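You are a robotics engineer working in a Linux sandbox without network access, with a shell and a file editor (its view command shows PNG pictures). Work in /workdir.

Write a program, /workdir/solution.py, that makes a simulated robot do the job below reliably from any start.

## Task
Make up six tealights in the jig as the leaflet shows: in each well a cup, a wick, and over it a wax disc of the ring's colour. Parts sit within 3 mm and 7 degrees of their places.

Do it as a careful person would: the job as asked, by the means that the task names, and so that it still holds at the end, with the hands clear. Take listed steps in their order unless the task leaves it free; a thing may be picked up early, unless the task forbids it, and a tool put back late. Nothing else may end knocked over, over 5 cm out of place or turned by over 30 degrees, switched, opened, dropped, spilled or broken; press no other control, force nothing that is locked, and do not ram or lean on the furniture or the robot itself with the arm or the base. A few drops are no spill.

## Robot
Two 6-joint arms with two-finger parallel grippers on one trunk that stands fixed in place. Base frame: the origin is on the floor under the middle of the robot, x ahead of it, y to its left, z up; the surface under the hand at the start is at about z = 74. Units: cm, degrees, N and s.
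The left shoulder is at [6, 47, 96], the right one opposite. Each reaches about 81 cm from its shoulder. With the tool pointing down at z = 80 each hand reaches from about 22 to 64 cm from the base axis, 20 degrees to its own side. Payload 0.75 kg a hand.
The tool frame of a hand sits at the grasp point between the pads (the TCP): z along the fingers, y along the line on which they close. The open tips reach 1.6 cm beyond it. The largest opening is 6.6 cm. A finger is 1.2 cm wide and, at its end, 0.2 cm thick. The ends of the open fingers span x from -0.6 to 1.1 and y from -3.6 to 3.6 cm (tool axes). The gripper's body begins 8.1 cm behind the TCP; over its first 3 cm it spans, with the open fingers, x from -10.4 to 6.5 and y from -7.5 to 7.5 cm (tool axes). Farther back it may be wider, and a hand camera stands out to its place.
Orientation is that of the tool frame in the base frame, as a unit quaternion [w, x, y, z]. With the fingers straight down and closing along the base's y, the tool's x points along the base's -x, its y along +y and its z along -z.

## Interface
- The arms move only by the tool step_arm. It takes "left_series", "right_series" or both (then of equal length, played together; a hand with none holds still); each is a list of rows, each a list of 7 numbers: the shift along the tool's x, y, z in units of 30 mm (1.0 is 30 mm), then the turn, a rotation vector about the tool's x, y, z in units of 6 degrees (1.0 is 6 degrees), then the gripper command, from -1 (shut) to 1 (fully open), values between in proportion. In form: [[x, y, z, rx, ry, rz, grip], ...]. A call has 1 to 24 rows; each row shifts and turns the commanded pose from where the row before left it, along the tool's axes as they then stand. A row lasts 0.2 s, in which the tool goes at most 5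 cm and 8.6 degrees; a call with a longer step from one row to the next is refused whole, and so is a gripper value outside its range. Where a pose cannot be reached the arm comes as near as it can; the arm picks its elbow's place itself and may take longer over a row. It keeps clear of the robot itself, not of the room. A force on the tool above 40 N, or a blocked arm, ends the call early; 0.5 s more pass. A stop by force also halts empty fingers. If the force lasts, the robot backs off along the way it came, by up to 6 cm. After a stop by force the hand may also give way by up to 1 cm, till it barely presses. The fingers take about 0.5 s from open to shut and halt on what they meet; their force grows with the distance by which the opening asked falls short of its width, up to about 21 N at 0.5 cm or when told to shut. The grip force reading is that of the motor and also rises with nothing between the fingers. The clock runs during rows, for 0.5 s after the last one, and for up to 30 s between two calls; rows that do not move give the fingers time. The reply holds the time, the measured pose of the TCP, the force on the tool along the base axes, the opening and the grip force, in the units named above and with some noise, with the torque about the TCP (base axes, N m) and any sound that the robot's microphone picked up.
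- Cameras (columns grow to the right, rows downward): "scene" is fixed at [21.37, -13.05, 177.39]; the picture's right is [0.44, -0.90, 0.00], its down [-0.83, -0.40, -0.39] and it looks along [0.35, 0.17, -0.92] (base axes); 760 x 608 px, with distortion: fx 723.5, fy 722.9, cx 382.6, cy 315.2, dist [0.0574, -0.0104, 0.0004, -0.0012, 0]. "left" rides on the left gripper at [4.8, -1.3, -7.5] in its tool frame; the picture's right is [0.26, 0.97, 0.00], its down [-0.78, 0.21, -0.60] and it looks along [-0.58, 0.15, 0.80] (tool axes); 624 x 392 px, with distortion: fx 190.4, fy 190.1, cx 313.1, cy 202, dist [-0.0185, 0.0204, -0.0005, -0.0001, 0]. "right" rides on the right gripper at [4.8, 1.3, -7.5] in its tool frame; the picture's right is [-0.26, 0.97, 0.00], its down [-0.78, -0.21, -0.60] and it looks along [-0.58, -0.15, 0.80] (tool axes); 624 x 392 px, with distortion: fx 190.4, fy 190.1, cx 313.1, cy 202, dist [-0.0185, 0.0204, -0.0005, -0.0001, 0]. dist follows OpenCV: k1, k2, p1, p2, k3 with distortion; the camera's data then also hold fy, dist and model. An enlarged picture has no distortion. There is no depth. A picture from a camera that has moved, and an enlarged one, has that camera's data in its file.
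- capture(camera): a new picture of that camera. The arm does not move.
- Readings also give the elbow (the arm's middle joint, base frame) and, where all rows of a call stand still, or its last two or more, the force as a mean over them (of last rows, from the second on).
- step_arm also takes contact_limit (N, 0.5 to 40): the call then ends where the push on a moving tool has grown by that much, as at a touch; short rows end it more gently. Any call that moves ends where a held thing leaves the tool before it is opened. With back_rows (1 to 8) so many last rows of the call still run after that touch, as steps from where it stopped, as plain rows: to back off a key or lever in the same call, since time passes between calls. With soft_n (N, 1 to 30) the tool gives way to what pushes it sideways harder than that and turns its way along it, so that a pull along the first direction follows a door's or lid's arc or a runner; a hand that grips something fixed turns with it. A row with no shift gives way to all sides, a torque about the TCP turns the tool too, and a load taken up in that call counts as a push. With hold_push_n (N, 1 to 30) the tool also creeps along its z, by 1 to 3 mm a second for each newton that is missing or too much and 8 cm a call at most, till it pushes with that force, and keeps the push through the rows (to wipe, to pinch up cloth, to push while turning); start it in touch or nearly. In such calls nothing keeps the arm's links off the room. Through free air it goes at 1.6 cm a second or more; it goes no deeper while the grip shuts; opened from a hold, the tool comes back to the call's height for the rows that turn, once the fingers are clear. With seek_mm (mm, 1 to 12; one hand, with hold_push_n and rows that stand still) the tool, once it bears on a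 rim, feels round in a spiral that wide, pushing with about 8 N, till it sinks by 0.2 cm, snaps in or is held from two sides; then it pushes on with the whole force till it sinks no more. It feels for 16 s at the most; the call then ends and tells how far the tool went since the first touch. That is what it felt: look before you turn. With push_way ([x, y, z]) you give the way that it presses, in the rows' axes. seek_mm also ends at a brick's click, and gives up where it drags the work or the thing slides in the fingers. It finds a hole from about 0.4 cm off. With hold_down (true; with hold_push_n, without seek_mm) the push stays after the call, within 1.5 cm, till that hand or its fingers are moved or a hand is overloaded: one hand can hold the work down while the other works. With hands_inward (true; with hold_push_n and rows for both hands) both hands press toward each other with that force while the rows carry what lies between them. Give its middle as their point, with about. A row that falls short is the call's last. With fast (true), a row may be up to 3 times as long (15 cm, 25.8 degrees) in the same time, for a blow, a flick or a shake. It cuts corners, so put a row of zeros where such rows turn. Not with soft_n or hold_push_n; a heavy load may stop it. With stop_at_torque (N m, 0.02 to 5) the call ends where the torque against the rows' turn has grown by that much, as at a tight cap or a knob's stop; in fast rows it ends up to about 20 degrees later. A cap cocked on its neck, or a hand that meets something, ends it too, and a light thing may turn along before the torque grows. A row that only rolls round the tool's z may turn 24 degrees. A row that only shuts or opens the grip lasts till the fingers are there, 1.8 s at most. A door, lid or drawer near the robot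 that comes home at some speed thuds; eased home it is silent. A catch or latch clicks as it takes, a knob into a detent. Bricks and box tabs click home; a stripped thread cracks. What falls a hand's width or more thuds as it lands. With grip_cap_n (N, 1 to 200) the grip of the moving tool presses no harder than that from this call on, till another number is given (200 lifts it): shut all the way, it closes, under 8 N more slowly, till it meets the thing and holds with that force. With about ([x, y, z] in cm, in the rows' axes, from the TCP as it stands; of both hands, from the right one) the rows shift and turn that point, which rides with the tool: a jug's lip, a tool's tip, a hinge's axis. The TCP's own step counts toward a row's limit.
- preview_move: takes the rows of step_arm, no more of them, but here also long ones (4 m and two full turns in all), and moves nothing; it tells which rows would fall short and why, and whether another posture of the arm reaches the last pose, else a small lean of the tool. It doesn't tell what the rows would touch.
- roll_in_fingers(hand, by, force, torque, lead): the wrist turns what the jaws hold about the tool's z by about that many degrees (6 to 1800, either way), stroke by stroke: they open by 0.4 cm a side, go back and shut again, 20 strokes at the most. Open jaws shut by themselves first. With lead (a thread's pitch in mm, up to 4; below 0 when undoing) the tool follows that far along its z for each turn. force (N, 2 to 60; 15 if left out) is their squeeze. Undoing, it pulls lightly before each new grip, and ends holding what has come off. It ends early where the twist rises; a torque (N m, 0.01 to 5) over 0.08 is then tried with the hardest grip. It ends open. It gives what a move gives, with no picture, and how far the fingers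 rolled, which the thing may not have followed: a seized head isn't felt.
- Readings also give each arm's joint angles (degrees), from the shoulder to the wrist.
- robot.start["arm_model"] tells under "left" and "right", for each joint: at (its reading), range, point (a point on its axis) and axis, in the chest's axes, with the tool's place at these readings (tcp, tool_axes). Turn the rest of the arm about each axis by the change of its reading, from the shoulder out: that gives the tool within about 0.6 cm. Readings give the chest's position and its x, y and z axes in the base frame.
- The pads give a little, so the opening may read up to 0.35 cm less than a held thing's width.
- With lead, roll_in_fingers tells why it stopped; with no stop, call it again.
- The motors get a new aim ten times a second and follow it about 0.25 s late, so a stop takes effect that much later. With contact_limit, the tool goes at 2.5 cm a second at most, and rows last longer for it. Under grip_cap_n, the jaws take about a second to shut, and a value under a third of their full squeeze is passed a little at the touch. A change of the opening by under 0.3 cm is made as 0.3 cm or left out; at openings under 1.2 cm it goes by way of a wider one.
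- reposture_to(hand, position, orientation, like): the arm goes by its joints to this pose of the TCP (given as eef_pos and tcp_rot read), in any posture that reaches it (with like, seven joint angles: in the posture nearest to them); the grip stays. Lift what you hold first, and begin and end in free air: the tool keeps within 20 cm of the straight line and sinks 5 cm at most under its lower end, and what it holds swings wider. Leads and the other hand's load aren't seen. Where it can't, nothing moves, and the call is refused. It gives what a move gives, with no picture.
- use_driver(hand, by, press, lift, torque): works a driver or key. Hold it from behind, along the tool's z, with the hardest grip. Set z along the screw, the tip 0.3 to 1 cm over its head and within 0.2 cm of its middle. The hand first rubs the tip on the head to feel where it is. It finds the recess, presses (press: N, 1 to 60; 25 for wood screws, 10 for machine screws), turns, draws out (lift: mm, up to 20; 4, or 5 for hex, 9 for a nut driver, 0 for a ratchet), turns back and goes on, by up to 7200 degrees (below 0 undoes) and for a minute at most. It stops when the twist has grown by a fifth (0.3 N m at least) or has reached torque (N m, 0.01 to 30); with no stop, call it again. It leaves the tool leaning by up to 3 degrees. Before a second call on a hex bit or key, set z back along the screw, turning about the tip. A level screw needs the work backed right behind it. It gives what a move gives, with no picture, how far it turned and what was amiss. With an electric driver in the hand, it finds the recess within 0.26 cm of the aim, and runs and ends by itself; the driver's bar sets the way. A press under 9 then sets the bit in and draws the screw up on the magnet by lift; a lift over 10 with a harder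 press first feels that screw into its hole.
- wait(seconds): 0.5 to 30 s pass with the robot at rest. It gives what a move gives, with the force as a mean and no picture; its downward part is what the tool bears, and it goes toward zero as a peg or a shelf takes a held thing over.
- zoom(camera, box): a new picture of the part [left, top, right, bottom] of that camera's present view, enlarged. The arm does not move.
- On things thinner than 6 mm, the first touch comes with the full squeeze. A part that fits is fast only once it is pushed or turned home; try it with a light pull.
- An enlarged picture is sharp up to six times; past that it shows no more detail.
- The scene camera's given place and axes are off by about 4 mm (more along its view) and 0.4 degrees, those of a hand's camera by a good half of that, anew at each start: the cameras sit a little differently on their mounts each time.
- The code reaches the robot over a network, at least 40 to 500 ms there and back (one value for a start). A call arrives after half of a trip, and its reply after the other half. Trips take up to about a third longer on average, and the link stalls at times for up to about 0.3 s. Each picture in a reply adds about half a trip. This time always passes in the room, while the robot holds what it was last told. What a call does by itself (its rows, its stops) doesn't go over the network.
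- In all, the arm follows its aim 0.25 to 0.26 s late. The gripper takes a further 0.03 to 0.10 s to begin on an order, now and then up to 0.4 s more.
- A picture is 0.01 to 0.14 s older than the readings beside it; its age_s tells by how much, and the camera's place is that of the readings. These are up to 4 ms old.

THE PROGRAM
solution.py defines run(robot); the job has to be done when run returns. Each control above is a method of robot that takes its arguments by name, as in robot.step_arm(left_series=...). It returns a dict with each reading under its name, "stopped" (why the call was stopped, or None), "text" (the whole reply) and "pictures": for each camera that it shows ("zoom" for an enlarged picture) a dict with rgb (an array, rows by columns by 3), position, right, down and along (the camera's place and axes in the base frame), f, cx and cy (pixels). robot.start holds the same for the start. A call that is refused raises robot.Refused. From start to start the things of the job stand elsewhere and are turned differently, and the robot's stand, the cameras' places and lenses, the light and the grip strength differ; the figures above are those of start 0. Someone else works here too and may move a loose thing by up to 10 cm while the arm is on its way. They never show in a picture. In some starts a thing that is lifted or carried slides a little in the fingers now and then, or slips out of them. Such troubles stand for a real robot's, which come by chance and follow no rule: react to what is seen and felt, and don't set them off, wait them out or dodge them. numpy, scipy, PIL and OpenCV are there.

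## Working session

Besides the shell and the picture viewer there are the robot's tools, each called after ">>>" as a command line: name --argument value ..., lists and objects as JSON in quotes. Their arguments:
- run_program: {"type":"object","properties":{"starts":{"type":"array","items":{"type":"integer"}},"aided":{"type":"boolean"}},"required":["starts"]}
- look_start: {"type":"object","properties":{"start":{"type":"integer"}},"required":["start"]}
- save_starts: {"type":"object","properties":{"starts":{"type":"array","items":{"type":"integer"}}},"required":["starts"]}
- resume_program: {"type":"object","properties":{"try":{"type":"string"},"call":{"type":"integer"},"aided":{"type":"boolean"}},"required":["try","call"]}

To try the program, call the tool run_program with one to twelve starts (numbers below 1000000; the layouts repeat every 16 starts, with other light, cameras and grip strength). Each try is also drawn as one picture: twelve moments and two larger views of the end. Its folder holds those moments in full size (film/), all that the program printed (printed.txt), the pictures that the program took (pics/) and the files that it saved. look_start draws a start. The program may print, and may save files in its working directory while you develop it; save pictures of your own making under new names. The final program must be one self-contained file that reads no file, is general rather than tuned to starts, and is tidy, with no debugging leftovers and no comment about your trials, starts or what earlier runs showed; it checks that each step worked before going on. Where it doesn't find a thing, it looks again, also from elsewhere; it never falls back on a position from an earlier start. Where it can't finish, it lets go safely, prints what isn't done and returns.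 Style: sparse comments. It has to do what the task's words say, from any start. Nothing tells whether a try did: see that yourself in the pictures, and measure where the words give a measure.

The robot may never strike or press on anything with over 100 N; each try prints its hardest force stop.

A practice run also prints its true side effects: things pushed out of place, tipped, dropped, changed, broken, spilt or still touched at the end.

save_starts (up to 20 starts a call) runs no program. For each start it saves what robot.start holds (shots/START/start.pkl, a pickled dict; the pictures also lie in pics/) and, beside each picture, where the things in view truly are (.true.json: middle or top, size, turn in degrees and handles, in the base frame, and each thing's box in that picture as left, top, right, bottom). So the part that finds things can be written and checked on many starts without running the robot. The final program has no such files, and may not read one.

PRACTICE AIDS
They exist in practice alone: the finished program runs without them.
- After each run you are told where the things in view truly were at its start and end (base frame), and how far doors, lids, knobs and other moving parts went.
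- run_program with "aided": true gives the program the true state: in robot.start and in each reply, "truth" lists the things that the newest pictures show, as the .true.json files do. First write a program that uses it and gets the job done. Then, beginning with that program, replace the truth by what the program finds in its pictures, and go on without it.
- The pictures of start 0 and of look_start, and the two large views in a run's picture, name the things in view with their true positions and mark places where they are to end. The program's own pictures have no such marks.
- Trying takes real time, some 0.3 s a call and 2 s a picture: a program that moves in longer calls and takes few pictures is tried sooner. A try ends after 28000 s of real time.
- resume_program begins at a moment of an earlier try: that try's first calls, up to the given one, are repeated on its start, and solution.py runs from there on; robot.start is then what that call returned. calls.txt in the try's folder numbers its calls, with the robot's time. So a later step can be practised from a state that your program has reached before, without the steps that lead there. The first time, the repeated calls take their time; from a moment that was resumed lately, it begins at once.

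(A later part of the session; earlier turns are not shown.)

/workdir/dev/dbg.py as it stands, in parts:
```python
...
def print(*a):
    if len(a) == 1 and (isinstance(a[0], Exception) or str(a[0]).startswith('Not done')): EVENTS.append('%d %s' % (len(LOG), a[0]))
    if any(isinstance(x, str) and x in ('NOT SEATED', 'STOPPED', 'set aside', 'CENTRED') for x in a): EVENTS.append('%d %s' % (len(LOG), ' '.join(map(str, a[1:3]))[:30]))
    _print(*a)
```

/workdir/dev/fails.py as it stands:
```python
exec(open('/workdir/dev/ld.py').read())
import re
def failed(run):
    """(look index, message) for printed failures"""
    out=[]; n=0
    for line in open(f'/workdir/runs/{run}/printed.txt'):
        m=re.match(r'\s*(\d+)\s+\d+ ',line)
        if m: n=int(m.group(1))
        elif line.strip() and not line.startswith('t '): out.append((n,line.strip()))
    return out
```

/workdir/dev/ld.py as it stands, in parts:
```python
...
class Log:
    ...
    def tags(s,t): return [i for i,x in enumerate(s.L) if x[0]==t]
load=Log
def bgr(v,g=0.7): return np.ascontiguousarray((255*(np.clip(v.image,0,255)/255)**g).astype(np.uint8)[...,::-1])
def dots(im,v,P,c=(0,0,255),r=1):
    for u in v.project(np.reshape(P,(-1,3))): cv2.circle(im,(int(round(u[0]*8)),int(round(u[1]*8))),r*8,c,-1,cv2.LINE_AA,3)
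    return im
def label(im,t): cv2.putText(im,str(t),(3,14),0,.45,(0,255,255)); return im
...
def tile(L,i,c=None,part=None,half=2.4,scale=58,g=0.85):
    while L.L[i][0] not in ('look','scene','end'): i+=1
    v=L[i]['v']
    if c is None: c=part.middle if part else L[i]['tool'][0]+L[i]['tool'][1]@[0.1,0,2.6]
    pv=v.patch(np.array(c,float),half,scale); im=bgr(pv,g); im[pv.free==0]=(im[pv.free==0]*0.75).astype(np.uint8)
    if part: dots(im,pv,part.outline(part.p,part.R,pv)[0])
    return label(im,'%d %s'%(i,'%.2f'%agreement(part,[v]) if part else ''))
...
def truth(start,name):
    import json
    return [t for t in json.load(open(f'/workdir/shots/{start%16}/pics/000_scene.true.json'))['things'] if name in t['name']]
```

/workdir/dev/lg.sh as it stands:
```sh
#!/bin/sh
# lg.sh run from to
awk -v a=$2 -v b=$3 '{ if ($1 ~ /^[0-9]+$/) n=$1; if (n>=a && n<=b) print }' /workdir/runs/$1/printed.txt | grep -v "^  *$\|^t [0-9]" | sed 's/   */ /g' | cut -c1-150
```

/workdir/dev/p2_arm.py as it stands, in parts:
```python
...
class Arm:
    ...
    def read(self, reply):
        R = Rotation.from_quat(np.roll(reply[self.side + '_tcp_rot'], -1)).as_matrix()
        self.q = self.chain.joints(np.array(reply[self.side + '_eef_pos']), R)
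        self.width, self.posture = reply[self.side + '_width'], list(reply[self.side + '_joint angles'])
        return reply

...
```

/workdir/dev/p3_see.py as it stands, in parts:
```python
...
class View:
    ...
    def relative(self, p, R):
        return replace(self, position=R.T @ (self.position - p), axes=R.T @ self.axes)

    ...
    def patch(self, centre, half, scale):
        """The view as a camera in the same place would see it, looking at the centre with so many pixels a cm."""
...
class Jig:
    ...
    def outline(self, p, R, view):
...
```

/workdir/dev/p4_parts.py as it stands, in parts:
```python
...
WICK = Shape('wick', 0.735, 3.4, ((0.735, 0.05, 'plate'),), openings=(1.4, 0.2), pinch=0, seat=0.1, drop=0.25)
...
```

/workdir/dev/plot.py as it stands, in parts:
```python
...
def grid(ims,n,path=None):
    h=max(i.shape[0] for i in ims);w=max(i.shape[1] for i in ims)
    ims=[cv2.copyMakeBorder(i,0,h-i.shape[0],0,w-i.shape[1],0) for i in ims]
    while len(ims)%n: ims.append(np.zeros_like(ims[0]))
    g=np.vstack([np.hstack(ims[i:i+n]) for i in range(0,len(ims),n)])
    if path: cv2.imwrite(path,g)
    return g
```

```bash
cd /workdir && sh dev/lg.sh 033_start6 40 75; echo; sh dev/lg.sh 033_start6 196 212; echo; sh dev/lg.sh 033_start0 285 305
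```

```text
 40 192 cal left 5 [-44. 25. -38. -32. 85. 111.] rms mm 0.07 deg 0.04
 41 202 cal left 6 [-51. 54. -92. -34. 28. -56.] rms mm 0.08 deg 0.05
 42 210 cal left 7 [-65. 52. -85. 16. 37. 27.] rms mm 0.09 deg 0.06
 43 214 cal left 8 [-40. 37. -66. -44. 64. 84.] rms mm 0.10 deg 0.06
 44 224 cal left 9 [ -72. 38. -61. 24. 65. -112.] rms mm 0.11 deg 0.06
 45 228 cal left 10 [-40. 37. -66. -43. 64. -51.] rms mm 0.14 deg 0.07
 48 240 cal right 1 [ 58. 42. -62. 3. 65. -1.] rms mm 0.00 deg 0.00
 49 245 cal right 2 [ 68. 56. -101. -51. 25. 100.] rms mm 0.03 deg 0.01
 50 252 cal right 3 [ 47. 56. -100. 57. 25. -58.] rms mm 0.04 deg 0.02
 51 258 cal right 4 [ 66. 23. -28. -13. 95. 53.] rms mm 0.04 deg 0.03
 52 267 cal right 5 [ 42. 27. -42. 31. 86. -112.] rms mm 0.06 deg 0.03
 53 277 cal right 6 [ 39. 24. -39. 37. 90. 65.] rms mm 0.07 deg 0.03
 54 281 cal right 7 [ 51. 53. -88. 23. 38. 68.] rms mm 0.14 deg 0.05
 55 284 cal right 8 [ 70. 41. -66. -24. 65. 114.] rms mm 0.14 deg 0.05
 56 295 cal right 9 [ 53. 51. -80. 15. 47. -103.] rms mm 0.14 deg 0.05
 57 305 cal right 10 [ 39. 38. -67. 43. 67. 51.] rms mm 0.14 deg 0.05
 58 317 ident <cup [48.29 26.65 74.92] t0@-156 s0.69> hover 0.02
 59 317 grasp left tilt 0 beta 0 [ 0.08 -1.8 2.3 ] q [-23. 41. -80. -3. 50. -3.] room [0.58]
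 61 321 ident <cup [48.3 26.66 74.9 ] t0@-145 s0.73> hover 0.00
 62 321 grasp left tilt 0 beta 0 [0.08 1.8 2.3 ] q [-27. 41. -80. -3. 51. -2.] room [0.58]
 62 329 settle [0.4 0.1 0. ] (0.1, 0.06, 6) [-4.9, 1.9, -0.8]
 64 336 held [0.29 1.82 2.3 ] beta 0 d [ 0.18 0.02 -0.01] 0.4 deg s0.71 w 0.14
 67 342 held [0.3 1.79 2.35] beta 0 d [ 0.01 -0.03 0.05] 0.3 deg s0.61 w 0.09
 69 342 jig d [0.01 0. 0.02] 0.06 deg q0.55
 69 345 settle [-0.3 0.2 0.1] (0.06, 0.15, 10) [0.3, -2.4, 3.8]
 69 350 settle [ 0.6 -0.8 3.3] (0.12, 0.1, 3) [-4.6, 9.0, 16.8]
 69 351 STOPPED stopped in row 1 (left hand): the force on the tool passed its limit at 40 N (the readings are from after the stop); the commanded pos
stopped in row 1 (left hand): the force on the tool passed its limit at 40 N (the readings are from after the stop); the commanded pose is now the mea

 197 707 SEATED 0 <wick [26.55 -0.72 75.7 ] t0@-46 s0.54> off [-0.05 -0.03 0.03]
 199 718 ident <wick [ 54.6 -31.42 74.9 ] t0@137 s0.82> hover -0.00
 200 718 grasp right tilt 0 beta 0 [-0.3 -0. 3.74] q [ 17. 35. -64. 2. 62. -7.] room [2.02]
 202 722 ident <wick [ 54.6 -31.4 74.85] t0@-179 s0.78> hover -0.05
 203 722 grasp right tilt 0 beta 0 [-0.3 0. 3.74] q [ 17. 35. -64. 2. 62. -13.] room [2.02]
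 203 734 settle [-0.1 0.4 0.8] (0.1, 0.06, 6) [-1.2, 0.6, 3.3]
 205 740 held [-0.48 0. 3.85] beta 7 d [-0.14 0. 0.03] 6.0 deg s0.22 w 0.03
the wick is not in the fingers as it was
 206 749 settle [-0. 0.4 -0.4] (0.3, 0.08, 4) [-0.7, 0.3, 3.6]
 208 756 ident <wick [ 33.92 -18.88 73.98] t0@-149 s0.67> hover -0.02
 209 756 set aside
 211 762 survey [33.95 -0.87 76.2 ] -28.15 [0, 4, 6] [0, 4, 6]
no wick there

 285 1038 held [0.19 0.01 2.32] beta 9 d [-0.01 -0. 0.04] 0.1 deg s0.66 w 3.36
 287 1038 jig d [-0.03 0.02 -0.01] -0.00 deg q0.67
 287 1038 SEATED 4 <wick [37.32 -4.62 75.69] t0@-30 s0.58> off [ 0. -0.02 0.05]
 288 1042 settle [-0.1 -0.2 0.1] (0.05, 0.12, 16) [-5.6, -5.8, -2.8]
 288 1044 settle [ 0.1 -0.8 -0.3] (0.3, 0.5, 3) [1.5, 2.3, 3.8]
 288 1046 settle [-0.2 -0.4 -0.1] (0.05, 0.12, 12) [-4.9, -5.5, -2.6]
 288 1048 settle [-0.2 -0.4 0.2] (0.12, 0.08, 3) [-5.6, -8.5, 3.3]
 290 1055 SEATED 4 <rdisc [37.28 -4.66 75.76] t0@-149 s0.50> off [-0.04 -0.06 0.02]
 292 1058 ident <gdisc [51.56 -7.74 74.89] t0@-141 s0.86> hover -0.01
 293 1058 grasp right tilt 8 beta 7 [0.2 0. 2.18] q [ 38. 19. -38. 5. 65. -0.] room [0.38]
 295 1062 ident <gdisc [51.57 -7.7 74.89] t0@-112 s0.87> hover -0.01
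 296 1062 grasp right tilt 8 beta 7 [0.2 0. 2.18] q [ 38. 19. -37. 5. 65. 1.] room [0.38]
 296 1069 settle [0.3 0.2 0.2] (0.1, 0.06, 6) [-8.3, -6.7, -0.6]
 298 1078 held [0.24 0. 2.19] beta 8 d [0. 0. 0.] 0.1 deg s-0.08 w 0.00
the disc is not in the fingers as it was
```

```bash
cd /workdir && sh dev/lg.sh 033_start6 69 90 | cut -c1-140; cat > /tmp/t15.py <<'EOF'
exec(open('/workdir/dev/fails.py').read())
L=load('033_start6'); ims=[]
print([(i,L.L[i][0]) for i in range(62,82)])
h=L[67]['part']
ims+=[tile(L,65,part=h,half=3,scale=50),tile(L,66,part=h,half=3,scale=50)]
v=L[68]['v']; ims.append(label(cv2.resize(bgr(v),(480,301)),'68')[:, 90:391])
for i in L.tags('look')+L.tags('scene'):
    if 68<i<74: ims.append(tile(L,i,c=(27,2,76),half=6,scale=25))
h=L[205]['part']
ims+=[tile(L,203,c=h.middle,half=3,scale=50),tile(L,204,c=h.middle,half=3,scale=50),tile(L,204,part=h,half=3,scale=50)]
grid(ims,4,'/workdir/pics/a.png')
EOF
python3 /tmp/t15.py
```

```text
 69 342 jig d [0.01 0. 0.02] 0.06 deg q0.55
 69 345 settle [-0.3 0.2 0.1] (0.06, 0.15, 10) [0.3, -2.4, 3.8]
 69 350 settle [ 0.6 -0.8 3.3] (0.12, 0.1, 3) [-4.6, 9.0, 16.8]
 69 351 STOPPED stopped in row 1 (left hand): the force on the tool passed its limit at 40 N (the readings are from after the stop); the com
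stopped in row 1 (left hand): the force on the tool passed its limit at 40 N (the readings are from after the stop); the commanded pose is n
 89 359 survey [33.95 -0.86 76.2 ] -28.16 [6, 6, 6] [6, 6, 6]
[(62, 'look'), (63, 'look'), (64, 'held'), (65, 'look'), (66, 'look'), (67, 'held'), (68, 'look'), (69, 'scene'), (70, 'scene'), (71, 'scene'), (72, 'scene'), (73, 'scene'), (74, 'scene'), (75, 'scene'), (76, 'scene'), (77, 'scene'), (78, 'scene'), (79, 'scene'), (80, 'scene'), (81, 'scene')]
```

View /workdir/pics/a.png

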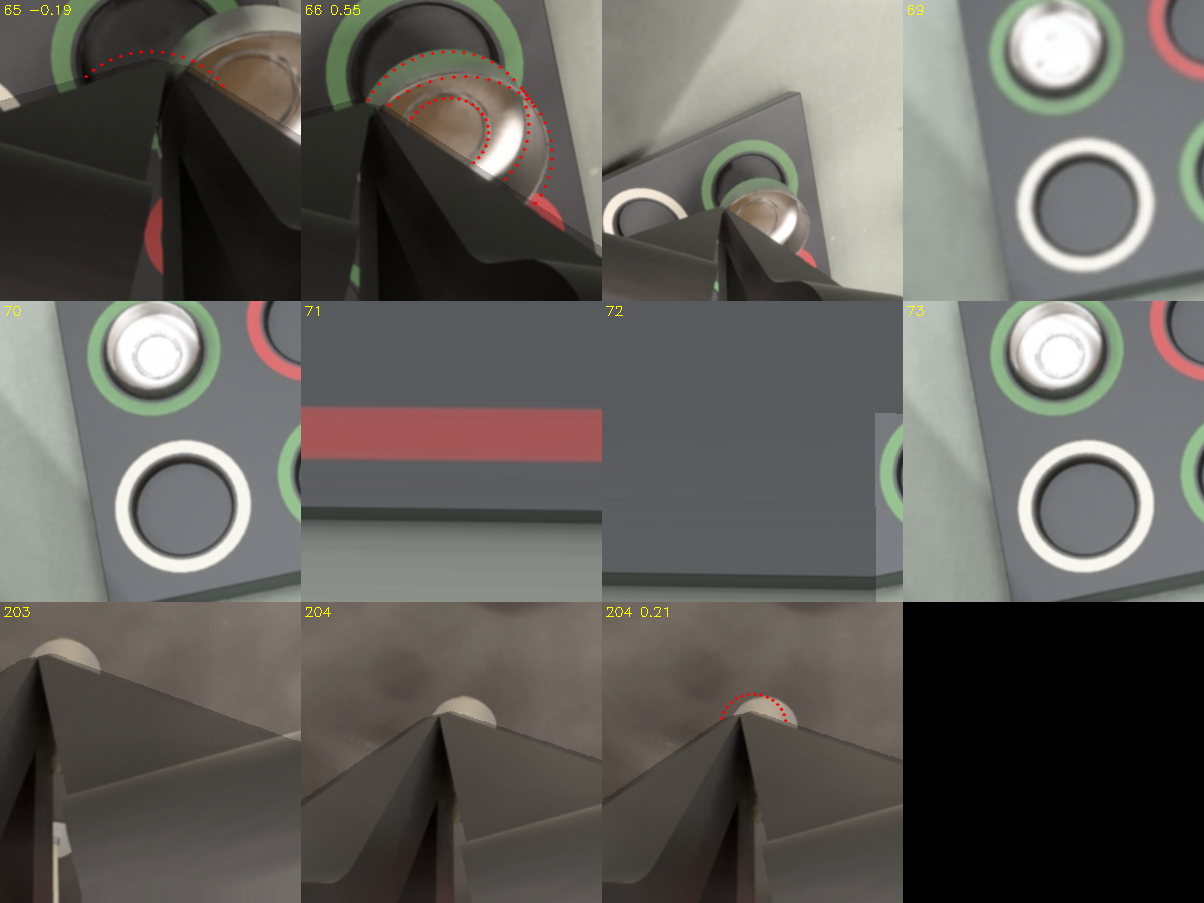

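```bash
cd /workdir && cat > /tmp/t16.py <<'EOF'
exec(open('/workdir/dev/fails.py').read())
ims=[]
for st in (0,3,4,6,9,11):
    L=load('033_start%d'%st); n=0
    for i in L.tags('held'):
        d=L[i]
        if d['part'].shape is WICK:
            tool=L[i-1]['tool']; h=d['part'].relative(*tool)
            if L.L[i+1][0]=='look' and n<60:
                t=tile(L,i-1,part=d['part'],half=1.5,scale=40); 
                cv2.putText(t,'%d %.2f w%.2f'%(st,d['part'].score,L[i-1]['width']),(3,115),0,.4,(0,255,255)); ims.append(t); n+=1
print(len(ims)); grid(ims[:70],10,'/workdir/pics/a.png')
EOF
python3 /tmp/t16.py; grep -h "settle.*(0.12, 0.1, 3)" runs/033_*/printed.txt | awk '{$1="";$2="";$3="";print}' | sed 's/(0.12, 0.1, 3)//' | paste - - - | cut -c1-160
```

```text
76
   [0.3 0.6 0.3]  [-3.9, 7.8, 9.3]	   [ 0.2 -0.1 0.6]  [-3.5, 5.8, 7.6]	   [0.3 0.3 1. ]  [-4.8, 7.5, 7.4]
   [-0. 0.5 0.2]  [0.3, -1.7, 5.0]	   [-0. -0.5 -0. ]  [-5.3, 9.2, 4.1]	   [-0.5 -0.2 0.4]  [1.7, -1.3, 6.3]
   [0.6 0.4 0.2]  [0.3, -1.0, 3.9]	   [-0. 0.7 -0.8]  [-5.5, 7.8, 5.7]	   [ 0.5 -0.8 1.6]  [-2.8, 6.4, -1.7]
   [-0.2 0.4 -0.3]  [-2.0, 2.1, 2.6]	   [-0.2 0.5 -0.1]  [-3.8, 7.2, 4.1]	   [ 0.4 -0.4 -0.1]  [-4.8, 9.2, 4.2]
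   [ 0.1 -0.4 0.2]  [-4.2, 7.7, 6.8]	   [-0.6 0.3 -0.9]  [0.1, 0.5, 3.7]	   [0.3 0.3 0.2]  [2.4, -3.8, 5.0]
   [-1. 0.4 0.5]  [-8.0, 11.3, 2.9]	   [ 0.2 -0.1 0.9]  [-0.1, -2.6, 3.0]	   [-0.1 0. -0.4]  [-4.0, 6.0, 2.8]
   [0.3 0.4 0.5]  [1.7, -1.4, 4.6]	   [ 0.7 -0.4 0.9]  [-1.6, 3.0, 3.7]	   [0.1 0.8 0.1]  [-3.1, 3.5, 3.1]
   [-0.2 0.5 0.1]  [-2.8, 9.6, 4.8]	   [-0.2 0.8 -0.9]  [-0.2, 0.1, 3.3]	   [ 0.3 -0.2 0.1]  [6.7, -9.6, 9.7]
   [ 0.6 -0.8 3.3]  [-4.6, 9.0, 16.8]	   [ 0.4 -0.3 0.2]  [-5.2, 10.2, 3.2]	   [-0.3 0.6 0.4]  [-3.4, 5.6, 3.2]
   [ 0.4 -0.3 0.9]  [-5.5, 10.6, 3.1]	   [ 0.6 -0.3 -0.7]  [-8.6, 11.1, 1.5]	   [ 0.1 -0.2 0.5]  [-4.4, 10.1, 4.4]
   [ 0.2 -0.9 0.9]  [-5.6, 6.7, -1.5]	   [-0.4 0.3 -0.6]  [1.1, 0.1, 3.7]	   [-0.6 1. -0.3]  [-3.6, 3.4, 5.0]
   [-0.2 0.3 0.8]  [0.8, -0.8, 7.9]	   [ 0. 0.1 -0.1]  [0.1, -1.3, 3.6]	   [ 0. -0.4 0.3]  [2.1, -2.5, 4.6]
```

View /workdir/pics/a.png

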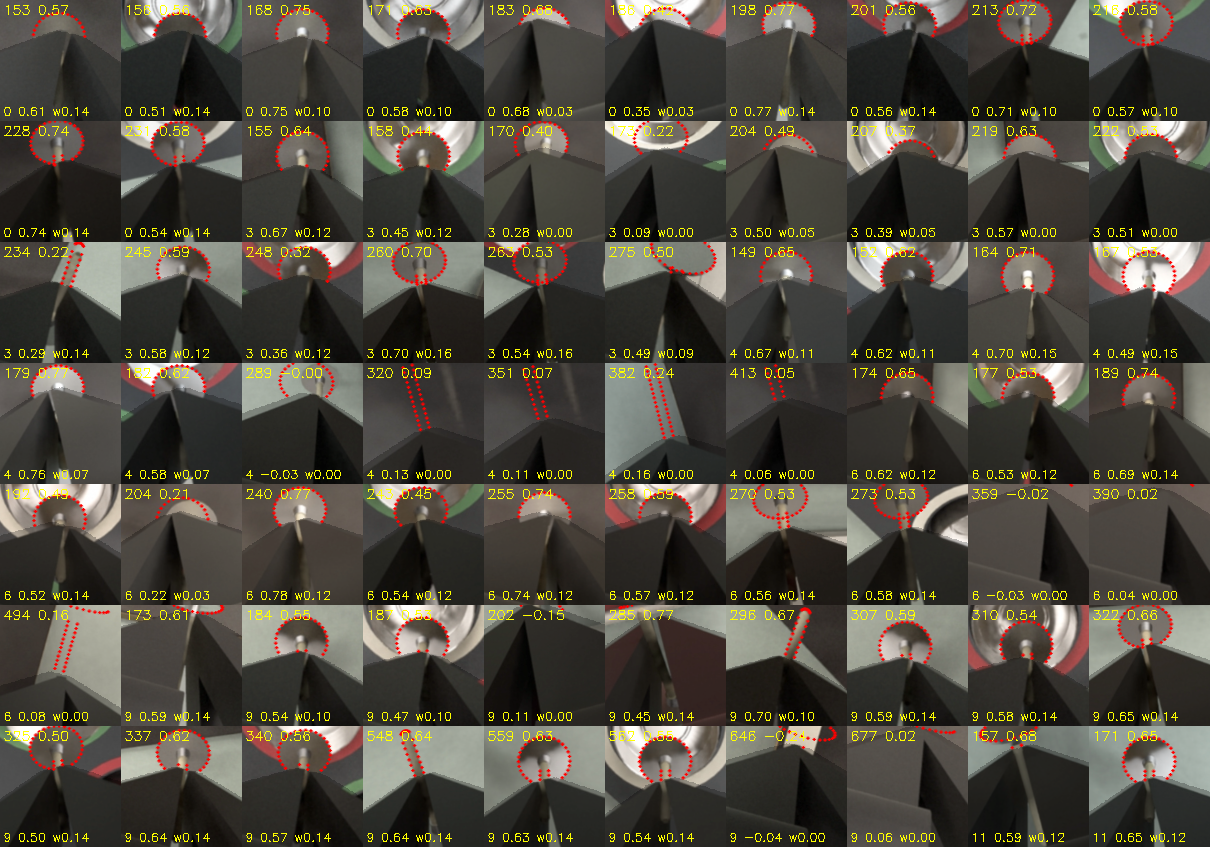

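```bash
cd /workdir && sh dev/lg.sh 033_start3 164 175 | grep -v settle; sh dev/lg.sh 033_start3 226 300| grep -v settle | cut -c1-130; echo; sh dev/lg.sh 033_start11 150 215 | grep -v settle| cut -c1-130
```

```text
 165 737 ident <wick [ 59.65 -28.95 74.9 ] t0@-115 s0.82> hover -0.00
 166 737 grasp right tilt 0 beta 0 [-0.3 0. 3.74] q [ 18. 24. -44. 3. 70. 2.] room [2.02]
 168 742 ident <wick [ 59.67 -28.98 74.96] t0@-137 s0.78> hover 0.06
 169 742 grasp right tilt 0 beta 0 [-0.3 0. 3.74] q [ 18. 25. -44. 3. 70. 6.] room [2.02]
 171 759 held [0.08 0. 3.76] beta 11 d [0.41 0. 0.01] 12.1 deg s0.28 w 0.00
 174 767 held [ 0.26 -0. 3.74] beta 18 d [ 0.18 -0.01 -0.02] 6.3 deg s0.09 w 0.00
the wick is not in the fingers as it was
no wick there
 227 931 SEATED 2 <wick [34.8 -3.36 75.54] t2@-178 s0.40> off [ 0.03 -0.04 -0.08]
 229 944 ident <wick [65.97 35.19 74.72] t101@88 s0.74> hover -0.00
 230 944 grasp left tilt 26 beta 75 [-1. 0. 1.8] q [ -1. 12. -27. -26. 74. 96.] room [0.02]
 232 953 ident <wick [65.95 35.55 75.56] t125@84 s0.71> hover -0.37
 233 953 grasp left tilt 43 beta 82 [-1.29 0. 1.33] q [ 4. 13. -37. -46. 68. 114.] room [0.04]
 235 976 held [-1.14 -0.01 1.42] beta 81 d [-0.01 -0.01 0. ] 0.2 deg s0.29 w 0.14
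 238 1005 ident <wick [32.87 15.03 74. ] t0@171 s0.67> hover -0.00
 239 1005 set aside
 240 1015 ident <wick [32.86 15.02 74. ] t0@-144 s0.59> hover -0.00
 241 1015 grasp left tilt 0 beta 0 [0.1 0. 3.6] q [-51. 49. -94. 1. 43. -4.] room [1.88]
 243 1020 ident <wick [32.89 15.01 73.96] t0@87 s0.64> hover -0.04
 244 1020 grasp left tilt 0 beta 0 [ 0.1 -0. 3.6] q [-51. 49. -94. 1. 43. -9.] room [1.88]
 246 1038 held [ 0.15 -0.04 3.6 ] beta 6 d [ 0.07 -0.04 -0.02] 6.2 deg s0.58 w 0.12
 249 1043 held [ 0.15 -0.04 3.6 ] beta 5 d [ 0. -0.01 0.01] 0.3 deg s0.36 w 0.12
 251 1043 jig d [-0.01 0.01 0.02] 0.13 deg q0.56
 253 1059 SEATED 3 <wick [34.21 3.29 75.65] t0@-4 s0.65> off [ 0.08 -0.03 0.01]
 255 1073 ident <wick [ 68.31 -28.75 74.9 ] t0@-98 s0.71> hover -0.00
 256 1073 grasp right tilt 23 beta 22 [0.98 0. 3.27] q [ 14. 21. -40. 8. 47. -9.] room [1.52]
 258 1078 ident <wick [ 68.32 -28.74 74.88] t0@-102 s0.66> hover -0.02
 259 1078 grasp right tilt 23 beta 22 [0.98 0. 3.27] q [ 15. 21. -41. 6. 47. -4.] room [1.52]
 261 1096 held [0.81 0.01 3.36] beta 17 d [-0.14 0.01 0.08] 4.8 deg s0.70 w 0.16
 264 1104 held [0.81 0.01 3.35] beta 18 d [ 0. -0. -0.01] 0.4 deg s0.54 w 0.16
 266 1104 jig d [-0.02 0.02 0.02] -0.13 deg q0.82
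 268 1118 SEATED 4 <wick [41.16 -2.91 75.73] t0@-166 s0.51> off [-0.03 -0.1 0.07]
 270 1131 ident <wick [66.23 8.51 74.72] t101@69 s0.59> hover -0.00
 271 1131 grasp left tilt 39 beta 105 [-1.36 0. 1.16] q [-37. 11. -32. 29. 35. 45.] room [-0.34]
 273 1138 ident <wick [67.05 12.19 74.62] t101@-90 s0.69> hover -0.10
 274 1138 grasp left tilt 39 beta 105 [1.7 0. 1.08] q [-36. 11. -33. 29. 34. 43.] room [-0.39]
 276 1161 held [ 1.68 -0.01 1.14] beta 106 d [-0.14 -0.01 -0.09] 0.1 deg s0.49 w 0.09
 277 1174 STOPPED the left hand fell short
the left hand fell short
 277 1181 STOPPED the left hand fell short
the left hand fell short
 277 1188 STOPPED the left hand fell short
the left hand fell short
 277 1196 STOPPED the left hand fell short
the left hand fell short
 277 1203 STOPPED the left hand fell short
the left hand fell short
 277 1210 STOPPED the left hand fell short
the left hand fell short
 277 1218 STOPPED the left hand fell short
the left hand fell short
 277 1225 STOPPED the left hand fell short
the left hand fell short
 277 1232 STOPPED the left hand fell short
the left hand fell short
 277 1240 STOPPED the left hand fell short
the left hand fell short
 277 1247 STOPPED the left hand fell short
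the left hand fell short
 277 1254 STOPPED the left hand fell short
the left hand fell short
 277 1262 STOPPED the left hand fell short
the left hand fell short
 277 1269 STOPPED the left hand fell short
the left hand fell short
 277 1276 STOPPED the left hand fell short
the left hand fell short
 277 1284 STOPPED the left hand fell short
the left hand fell short
 277 1291 STOPPED the left hand fell short
the left hand fell short
 277 1298 STOPPED the left hand fell short
the left hand fell short
 277 1327 stroke [23.93 3.41 76.21] [ 0.97 -0.24] 6.00 False from [34.39 -0.02 76.21] 3.93
 278 1346 stroke [29.45 3.52 76.22] [ 0.93 -0.36] 6.00 False from [39.39 -1.2 76.22] -3.31
 279 1364 stroke [34.39 -2.15 76.22] [ 0.99 -0.13] 6.00 False from [44.5 -3.49 76.22] -7.60
 280 1381 stroke [39.68 -4.68 76.2 ] [ 0.98 -0.2 ] 6.00 False from [50.22 -4.01 76.2 ] -11.49
 281 1397 stroke [44.87 -7.85 76.2 ] [ 0.88 -0.47] 2.25 False from [55.88 -4.2 76.2 ] -10.04
Not done: 1 of the wells lack their wick.
Not done: 6 of the wells lack their disc.

 150 589 SEATED 5 <cup [36.61 -5.11 75.65] t1@130 s0.67> off [ 0.06 -0.05 0.06]
 152 600 ident <wick [ 45.33 -11.55 74.72] t99@93 s0.75> hover -0.00
 153 600 grasp right tilt 9 beta 90 [ 2. -0. 1.44] q [ 47. 18. -37. -10. 79. -45.] room [0.02]
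 155 606 ident <wick [ 45.34 -11.43 74.48] t101@93 s0.68> hover -0.24
 156 606 grasp right tilt 11 beta 90 [ 1.5 -0. 1.44] q [ 47. 17. -36. -11. 81. -45.] room [0.04]
 158 623 held [ 1.52 -0.01 1.45] beta 90 d [ 0.09 -0.01 0.02] 0.1 deg s0.59 w 0.12
 159 636 STOPPED the right hand fell short
the right hand fell short
 159 643 STOPPED the right hand fell short
the right hand fell short
 159 649 STOPPED the right hand fell short
the right hand fell short
 161 678 ident <wick [ 31.8 -18.57 74.04] t0@-51 s0.76> hover 0.04
 162 678 set aside
 164 687 survey [32.59 1.16 76.2 ] -84.06 [0, 6, 6] [0, 6, 6]
 166 691 ident <wick [ 31.78 -18.42 74. ] t0@-175 s0.54> hover -0.00
 167 691 grasp right tilt 0 beta 0 [0.35 0. 3.74] q [ 49. 51. -98. -3. 44. 3.] room [2.02]
 169 695 ident <wick [ 31.74 -18.46 74.07] t0@-72 s0.64> hover 0.07
 170 695 grasp right tilt 0 beta 0 [0.35 0. 3.74] q [ 49. 51. -98. -3. 44. -2.] room [2.02]
 172 710 held [0.42 0.01 3.77] beta 0 d [0.01 0.01 0.03] 0.0 deg s0.65 w 0.12
 175 715 held [0.41 0.01 3.78] beta 0 d [-0.01 -0. 0.01] 0.1 deg s0.45 w 0.12
 177 715 jig d [0.02 0.04 0.03] -0.01 deg q0.81
 179 728 SEATED 4 <wick [30.03 -5.69 75.73] t0@-76 s0.55> off [ 0.02 -0.03 0.05]
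 181 738 ident <wick [53.62 23.04 74.9 ] t0@-135 s0.76> hover -0.00
 182 738 grasp left tilt 0 beta 0 [0.1 0. 3.6] q [-27. 33. -60. 1. 60. 4.] room [1.88]
 184 742 ident <wick [53.63 23.02 74.89] t0@-169 s0.76> hover -0.01
 185 742 grasp left tilt 0 beta 0 [0.1 0. 3.6] q [-27. 33. -60. 1. 60. 9.] room [1.88]
 187 755 held [ 0.01 -0.01 3.63] beta 0 d [-0.02 -0.01 -0. ] 0.0 deg s0.72 w 0.12
 190 761 held [ 0. -0.02 3.64] beta 0 d [-0. -0. 0.01] 0.1 deg s0.54 w 0.12
 192 761 jig d [-0.03 -0.02 -0.03] 0.08 deg q0.48
 194 773 SEATED 0 <wick [28.63 7.43 75.68] t0@178 s0.59> off [-0.03 -0. 0.02]
 196 784 ident <wick [ 61.07 -16.58 74.89] t0@165 s0.81> hover -0.01
 197 784 grasp right tilt 15 beta 15 [ 0.7 -0. 3.37] q [ 30. 17. -31. -1. 63. -5.] room [1.58]
 199 788 ident <wick [ 61.1 -16.56 74.89] t0@-145 s0.78> hover -0.01
 200 788 grasp right tilt 15 beta 15 [0.7 0. 3.37] q [ 29. 16. -30. 0. 63. -11.] room [1.58]
 202 806 held [0.65 0.01 3.35] beta 15 d [-0.08 0.01 -0.02] 0.2 deg s0.78 w 0.14
 205 812 held [0.75 0.02 3.39] beta 15 d [0.09 0.01 0.05] 0.1 deg s0.57 w 0.14
 207 812 jig d [-0. -0. 0.] -0.07 deg q0.81
 209 826 SEATED 5 <wick [36.62 -5.1 75.73] t0@146 s0.51> off [-0. 0. 0.07]
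 211 839 ident <wick [67.96 31.64 74.35] t24@0 s0.49> hover 0.05
 212 839 grasp left tilt 15 beta 37 [ 1.5 -0. 2.97] q [-13. 16. -29. -3. 59. -2.] room [0.45]
 214 843 ident <wick [67.86 31.61 74.47] t101@-2 s0.62> hover -0.25
 215 843 grasp left tilt 19 beta 120 [1.91 0. 0.54] q [-15. 15. -34. 6. 50. -15.] room [-0.09]
```

```bash
cd /workdir && sh dev/lg.sh 033_start9 166 345 | grep -v "settle\|jig d" | cut -c1-125
```

```text
 166 577 survey [34.39 -0.78 76.2 ] 78.48 [0, 6, 6] [0, 6, 6]
 168 604 ident <wick [58.11 35.73 74.72] t101@88 s0.68> hover -0.00
 169 604 grasp left tilt 41 beta 60 [ 0.91 -0. 2.14] q [ 4. 21. -54. -41. 71. -60.] room [0.02]
 171 613 ident <wick [58.14 35.72 74.77] t101@89 s0.67> hover 0.05
 172 613 grasp left tilt 41 beta 60 [ 0.91 -0. 2.14] q [ 4. 22. -56. -41. 70. -60.] room [0.02]
 174 631 held [0.82 0. 2.44] beta 51 d [-0.15 0. 0.33] 9.1 deg s0.59 w 0.14
 177 650 ident <wick [31.55 18.88 73.92] t0@2 s0.74> hover -0.08
 178 650 set aside
 179 658 ident <wick [31.58 18.98 74. ] t0@106 s0.61> hover -0.00
 180 658 grasp left tilt 0 beta 0 [ 0.35 -0. 3.74] q [ -47. 52. -101. 4. 43. -6.] room [2.02]
 182 662 ident <wick [31.6 18.95 73.88] t0@119 s0.62> hover -0.12
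 183 662 grasp left tilt 0 beta 0 [ 0.35 -0. 3.74] q [ -47. 52. -101. 4. 43. 1.] room [2.02]
 185 679 held [ 0.31 -0.03 3.75] beta 1 d [-0.07 -0.03 -0.02] 0.1 deg s0.54 w 0.10
 188 684 held [ 0.31 -0.03 3.75] beta 1 d [ 0. -0. -0.01] 0.3 deg s0.47 w 0.10
 192 700 SEATED 5 <wick [32.61 6.33 75.66] t1@23 s0.52> off [ 0.07 0.05 -0. ]
 194 711 ident <wick [ 60.11 -43.43 74.72] t101@111 s0.74> hover 0.00
 195 711 grasp right tilt 18 beta 83 [-1.93 0. 1.74] q [ 13. 28. -59. -20. 57. 93.] room [-0.16]
 197 719 ident <wick [ 58.82 -40.13 74.66] t58@-89 s0.49> hover 0.04
 198 719 grasp right tilt 5 beta 53 [1.52 0. 2.84] q [ 4. 30. -57. 8. 61. 89.] room [0.03]
 200 724 ident <wick [ 58.83 -40.47 74.51] t39@-91 s0.66> hover 0.05
 201 724 grasp right tilt 16 beta 23 [0.58 0. 3.56] q [ -0. 30. -58. 20. 61. 81.] room [0.27]
 203 739 held [-0.41 0. 3.31] beta 17 d [-0.92 0. -0.28] 5.4 deg s0.11 w 0.00
the wick is not in the fingers as it was
no wick there
 226 766 survey [34.39 -0.78 76.2 ] 78.48 [0, 5, 6] [0, 5, 6]
 228 793 ident <wick [ 59.5 -43.64 74.72] t101@101 s0.77> hover -0.00
 229 793 grasp right tilt 19 beta 83 [ 1.98 -0. 1.74] q [ 13. 26. -56. -19. 61. -78.] room [-0.08]
 231 802 ident <wick [ 58.85 -40.04 74.81] t101@178 s0.53> hover 0.08
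no room to grip the wick
 252 812 survey [34.4 -0.78 76.2 ] 78.49 [0, 5, 6] [0, 5, 6]
 254 843 ident <wick [ 59.49 -43.63 74.72] t101@100 s0.78> hover -0.00
 255 843 grasp right tilt 19 beta 83 [ 1.98 -0. 1.74] q [ 13. 26. -56. -19. 61. -78.] room [-0.08]
 257 852 ident <wick [ 58.89 -40.05 74.72] t101@178 s0.57> hover -0.00
no room to grip the wick
 278 862 survey [34.39 -0.78 76.2 ] 78.48 [0, 5, 6] [0, 5, 6]
 280 893 ident <wick [ 59.49 -43.65 74.72] t101@101 s0.76> hover -0.00
 281 893 grasp right tilt 19 beta 83 [ 1.98 -0. 1.74] q [ 13. 26. -56. -19. 61. -78.] room [-0.08]
 283 902 ident <wick [ 58.65 -43.26 74.9 ] t101@90 s0.56> hover 0.18
 284 902 grasp right tilt 26 beta 75 [ 1.44 -0. 1.91] q [ 16. 22. -49. -24. 71. -65.] room [-0.02]
 286 921 held [ 1.22 -0. 1.98] beta 69 d [-0.21 -0. 0.16] 6.4 deg s0.45 w 0.14
 289 943 ident <wick [ 32.45 -20.87 74.71] t101@133 s0.68> hover -0.01
 290 943 set aside
 291 959 ident <wick [57.59 13.66 76.6 ] t120@124 s0.79> hover 0.01
 292 959 grasp left tilt 37 beta 83 [-1.29 0. 1.33] q [-27. 31. -70. -43. 26. 71.] room [0.12]
 294 964 ident <wick [58.07 13.47 75.47] t101@130 s0.72> hover -0.15
 295 964 grasp left tilt 26 beta 75 [-1. 0. 1.8] q [-29. 28. -59. -13. 37. 35.] room [0.02]
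 297 984 held [-0.89 -0.02 1.9 ] beta 73 d [ 0.03 -0.02 0.04] 1.4 deg s0.70 w 0.10
 300 999 ident <wick [31.95 18.98 73.96] t0@160 s0.67> hover -0.04
 301 999 set aside
 302 1003 ident <wick [31.9 18.95 74. ] t0@154 s0.52> hover -0.00
 303 1003 grasp left tilt 0 beta 0 [ 0.35 -0. 3.74] q [ -47. 52. -100. 4. 43. -1.] room [2.02]
 305 1007 ident <wick [31.91 18.96 74. ] t0@117 s0.63> hover -0.00
 306 1007 grasp left tilt 0 beta 0 [ 0.35 -0. 3.74] q [ -47. 52. -100. 4. 43. 6.] room [2.02]
 308 1022 held [ 0.32 -0.03 3.82] beta 5 d [-0.05 -0.03 0.08] 5.3 deg s0.59 w 0.14
 311 1027 held [ 0.33 -0.04 3.85] beta 5 d [ 0. -0. 0.03] 0.6 deg s0.58 w 0.14
 315 1050 SEATED 4 <wick [39.09 4.91 75.72] t3@125 s0.52> off [ 0.05 -0.1 0.07]
 317 1063 ident <wick [ 65.74 -27.8 74.9 ] t0@-146 s0.73> hover -0.00
 318 1063 grasp right tilt 15 beta 15 [0.7 0. 3.37] q [ 19. 19. -35. -1. 58. 9.] room [1.58]
 320 1067 ident <wick [ 65.77 -27.77 74.83] t0@163 s0.75> hover -0.07
 321 1067 grasp right tilt 15 beta 15 [ 0.7 -0. 3.37] q [ 19. 19. -35. -0. 58. 8.] room [1.58]
 323 1082 held [0.63 0.02 3.41] beta 14 d [-0.06 0.02 -0.02] 0.9 deg s0.65 w 0.14
 326 1089 held [0.63 0.02 3.42] beta 13 d [-0. -0. 0.01] 0.6 deg s0.50 w 0.14
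 330 1106 SEATED 1 <wick [29.82 -6.52 75.66] t0@-130 s0.57> off [0.01 0.02 0.03]
 332 1118 ident <wick [64.81 26.82 74.9 ] t0@-139 s0.73> hover -0.00
 333 1118 grasp left tilt 15 beta 15 [0.7 0. 3.37] q [-19. 20. -37. 3. 60. 5.] room [1.58]
 335 1122 ident <wick [64.86 26.82 74.8 ] t0@-143 s0.75> hover -0.10
 336 1122 grasp left tilt 15 beta 15 [0.7 0. 3.37] q [-19. 19. -36. 1. 60. 11.] room [1.58]
 338 1137 held [ 0.56 -0.02 3.53] beta 9 d [-0.08 -0.02 0.1 ] 5.0 deg s0.64 w 0.14
 341 1144 held [ 0.57 -0.03 3.55] beta 9 d [ 0.01 -0.01 0.02] 0.1 deg s0.57 w 0.14
 345 1156 SEATED 3 <wick [31.2 0.03 75.65] t0@7 s0.57> off [0.04 0.07 0.01]
no wick there
```

```bash
cd /workdir && python3 - <<'EOF'
exec(open('/workdir/dev/ld.py').read())
print(truth(9,'wick')[0])
for st in range(16):
    print(st, ' | '.join('%s %s'%(np.round(t.get('middle',t.get('top')),1), {k:v for k,v in t.items() if k in('tilt','tilt_deg','tipped')} ) for t in truth(st,'wick') if t.get('size')[2]<3.3 or abs(t['middle'][2]-76.6)>0.1))
EOF
```

```text
{'name': 'wick', 'centre': [60.0, 11.7, 75.7], 'size': [1.5, 1.5, 3.4], 'yaw': 143.0, 'tilt': 0, 'foot_top_z': [74.0, 77.4], 'box': [322, 282, 329, 291]}Traceback (most recent call last):
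  File "<stdin>", line 4, in <module>
  File "<stdin>", line 4, in <genexpr>
KeyError: 'middle'
```

```bash
cd /workdir && python3 - <<'EOF'
exec(open('/workdir/dev/ld.py').read())
for st in range(16):
    print(st, ' | '.join('%s t%d y%d z%s'%(t['centre'][:2], t['tilt'],t['yaw'],t['foot_top_z'][0]) for t in truth(st,'wick') if t['tilt']>2 or t['foot_top_z'][0]<74.8))
EOF
```

```text
0 
1 [68.5, 18.9] t0 y135 z74.0
2 [54.6, 11.7] t0 y0 z74.0 | [45.7, 12.1] t0 y140 z74.0
3 [65.8, 37.2] t101 y-148 z73.2 | [66.8, 10.8] t101 y-146 z73.2
4 [68.6, 37.9] t0 y162 z74.0 | [62.8, 16.6] t0 y167 z74.0
5 [67.5, 41.2] t100 y9 z73.1 | [68.7, -23.9] t0 y-12 z74.0
6 
7 [51.7, 12.0] t0 y-125 z74.0 | [57.5, 11.9] t0 y123 z74.0 | [47.3, 11.6] t101 y-177 z73.2
8 [68.4, -29.6] t0 y122 z74.0
9 [60.0, 11.7] t0 y143 z74.0 | [58.3, 38.1] t100 y-171 z73.1 | [59.5, -40.6] t41 y2 z74.0
10 [68.4, 32.2] t0 y2 z74.0
11 [68.8, 26.7] t0 y149 z74.0 | [69.3, 32.0] t100 y79 z73.1 | [65.0, -8.5] t101 y2 z73.2 | [45.2, -9.4] t101 y-175 z73.2
12 [54.9, 41.0] t101 y138 z73.2
13 
14 [68.8, 33.4] t0 y-75 z74.0
15 [52.5, 47.3] t101 y3 z73.2
```

```bash
cd /workdir && cat > /tmp/t17.py <<'EOF'
exec(open('/workdir/dev/fails.py').read())
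L=load('033_start9'); ims=[]
for k,j in ((193,194),(195,197),(196,197),(198,200),(199,200),(227,228),(229,231),(230,231),(279,280),(281,283),(282,283)):
    v=L[k]['v']; part=L[j]['part']; pv=v.patch(np.array([59.3,-42,75]),3.7,40); im=bgr(pv,.85); im[pv.free==0]=(im[pv.free==0]*0.75).astype(np.uint8)
    dots(im,pv,part.outline(part.p,part.R,pv)[0]); ims.append(label(im,k))
grid(ims,4,'/workdir/pics/a.png')
EOF
python3 /tmp/t17.py
```

```text
(no output)
```

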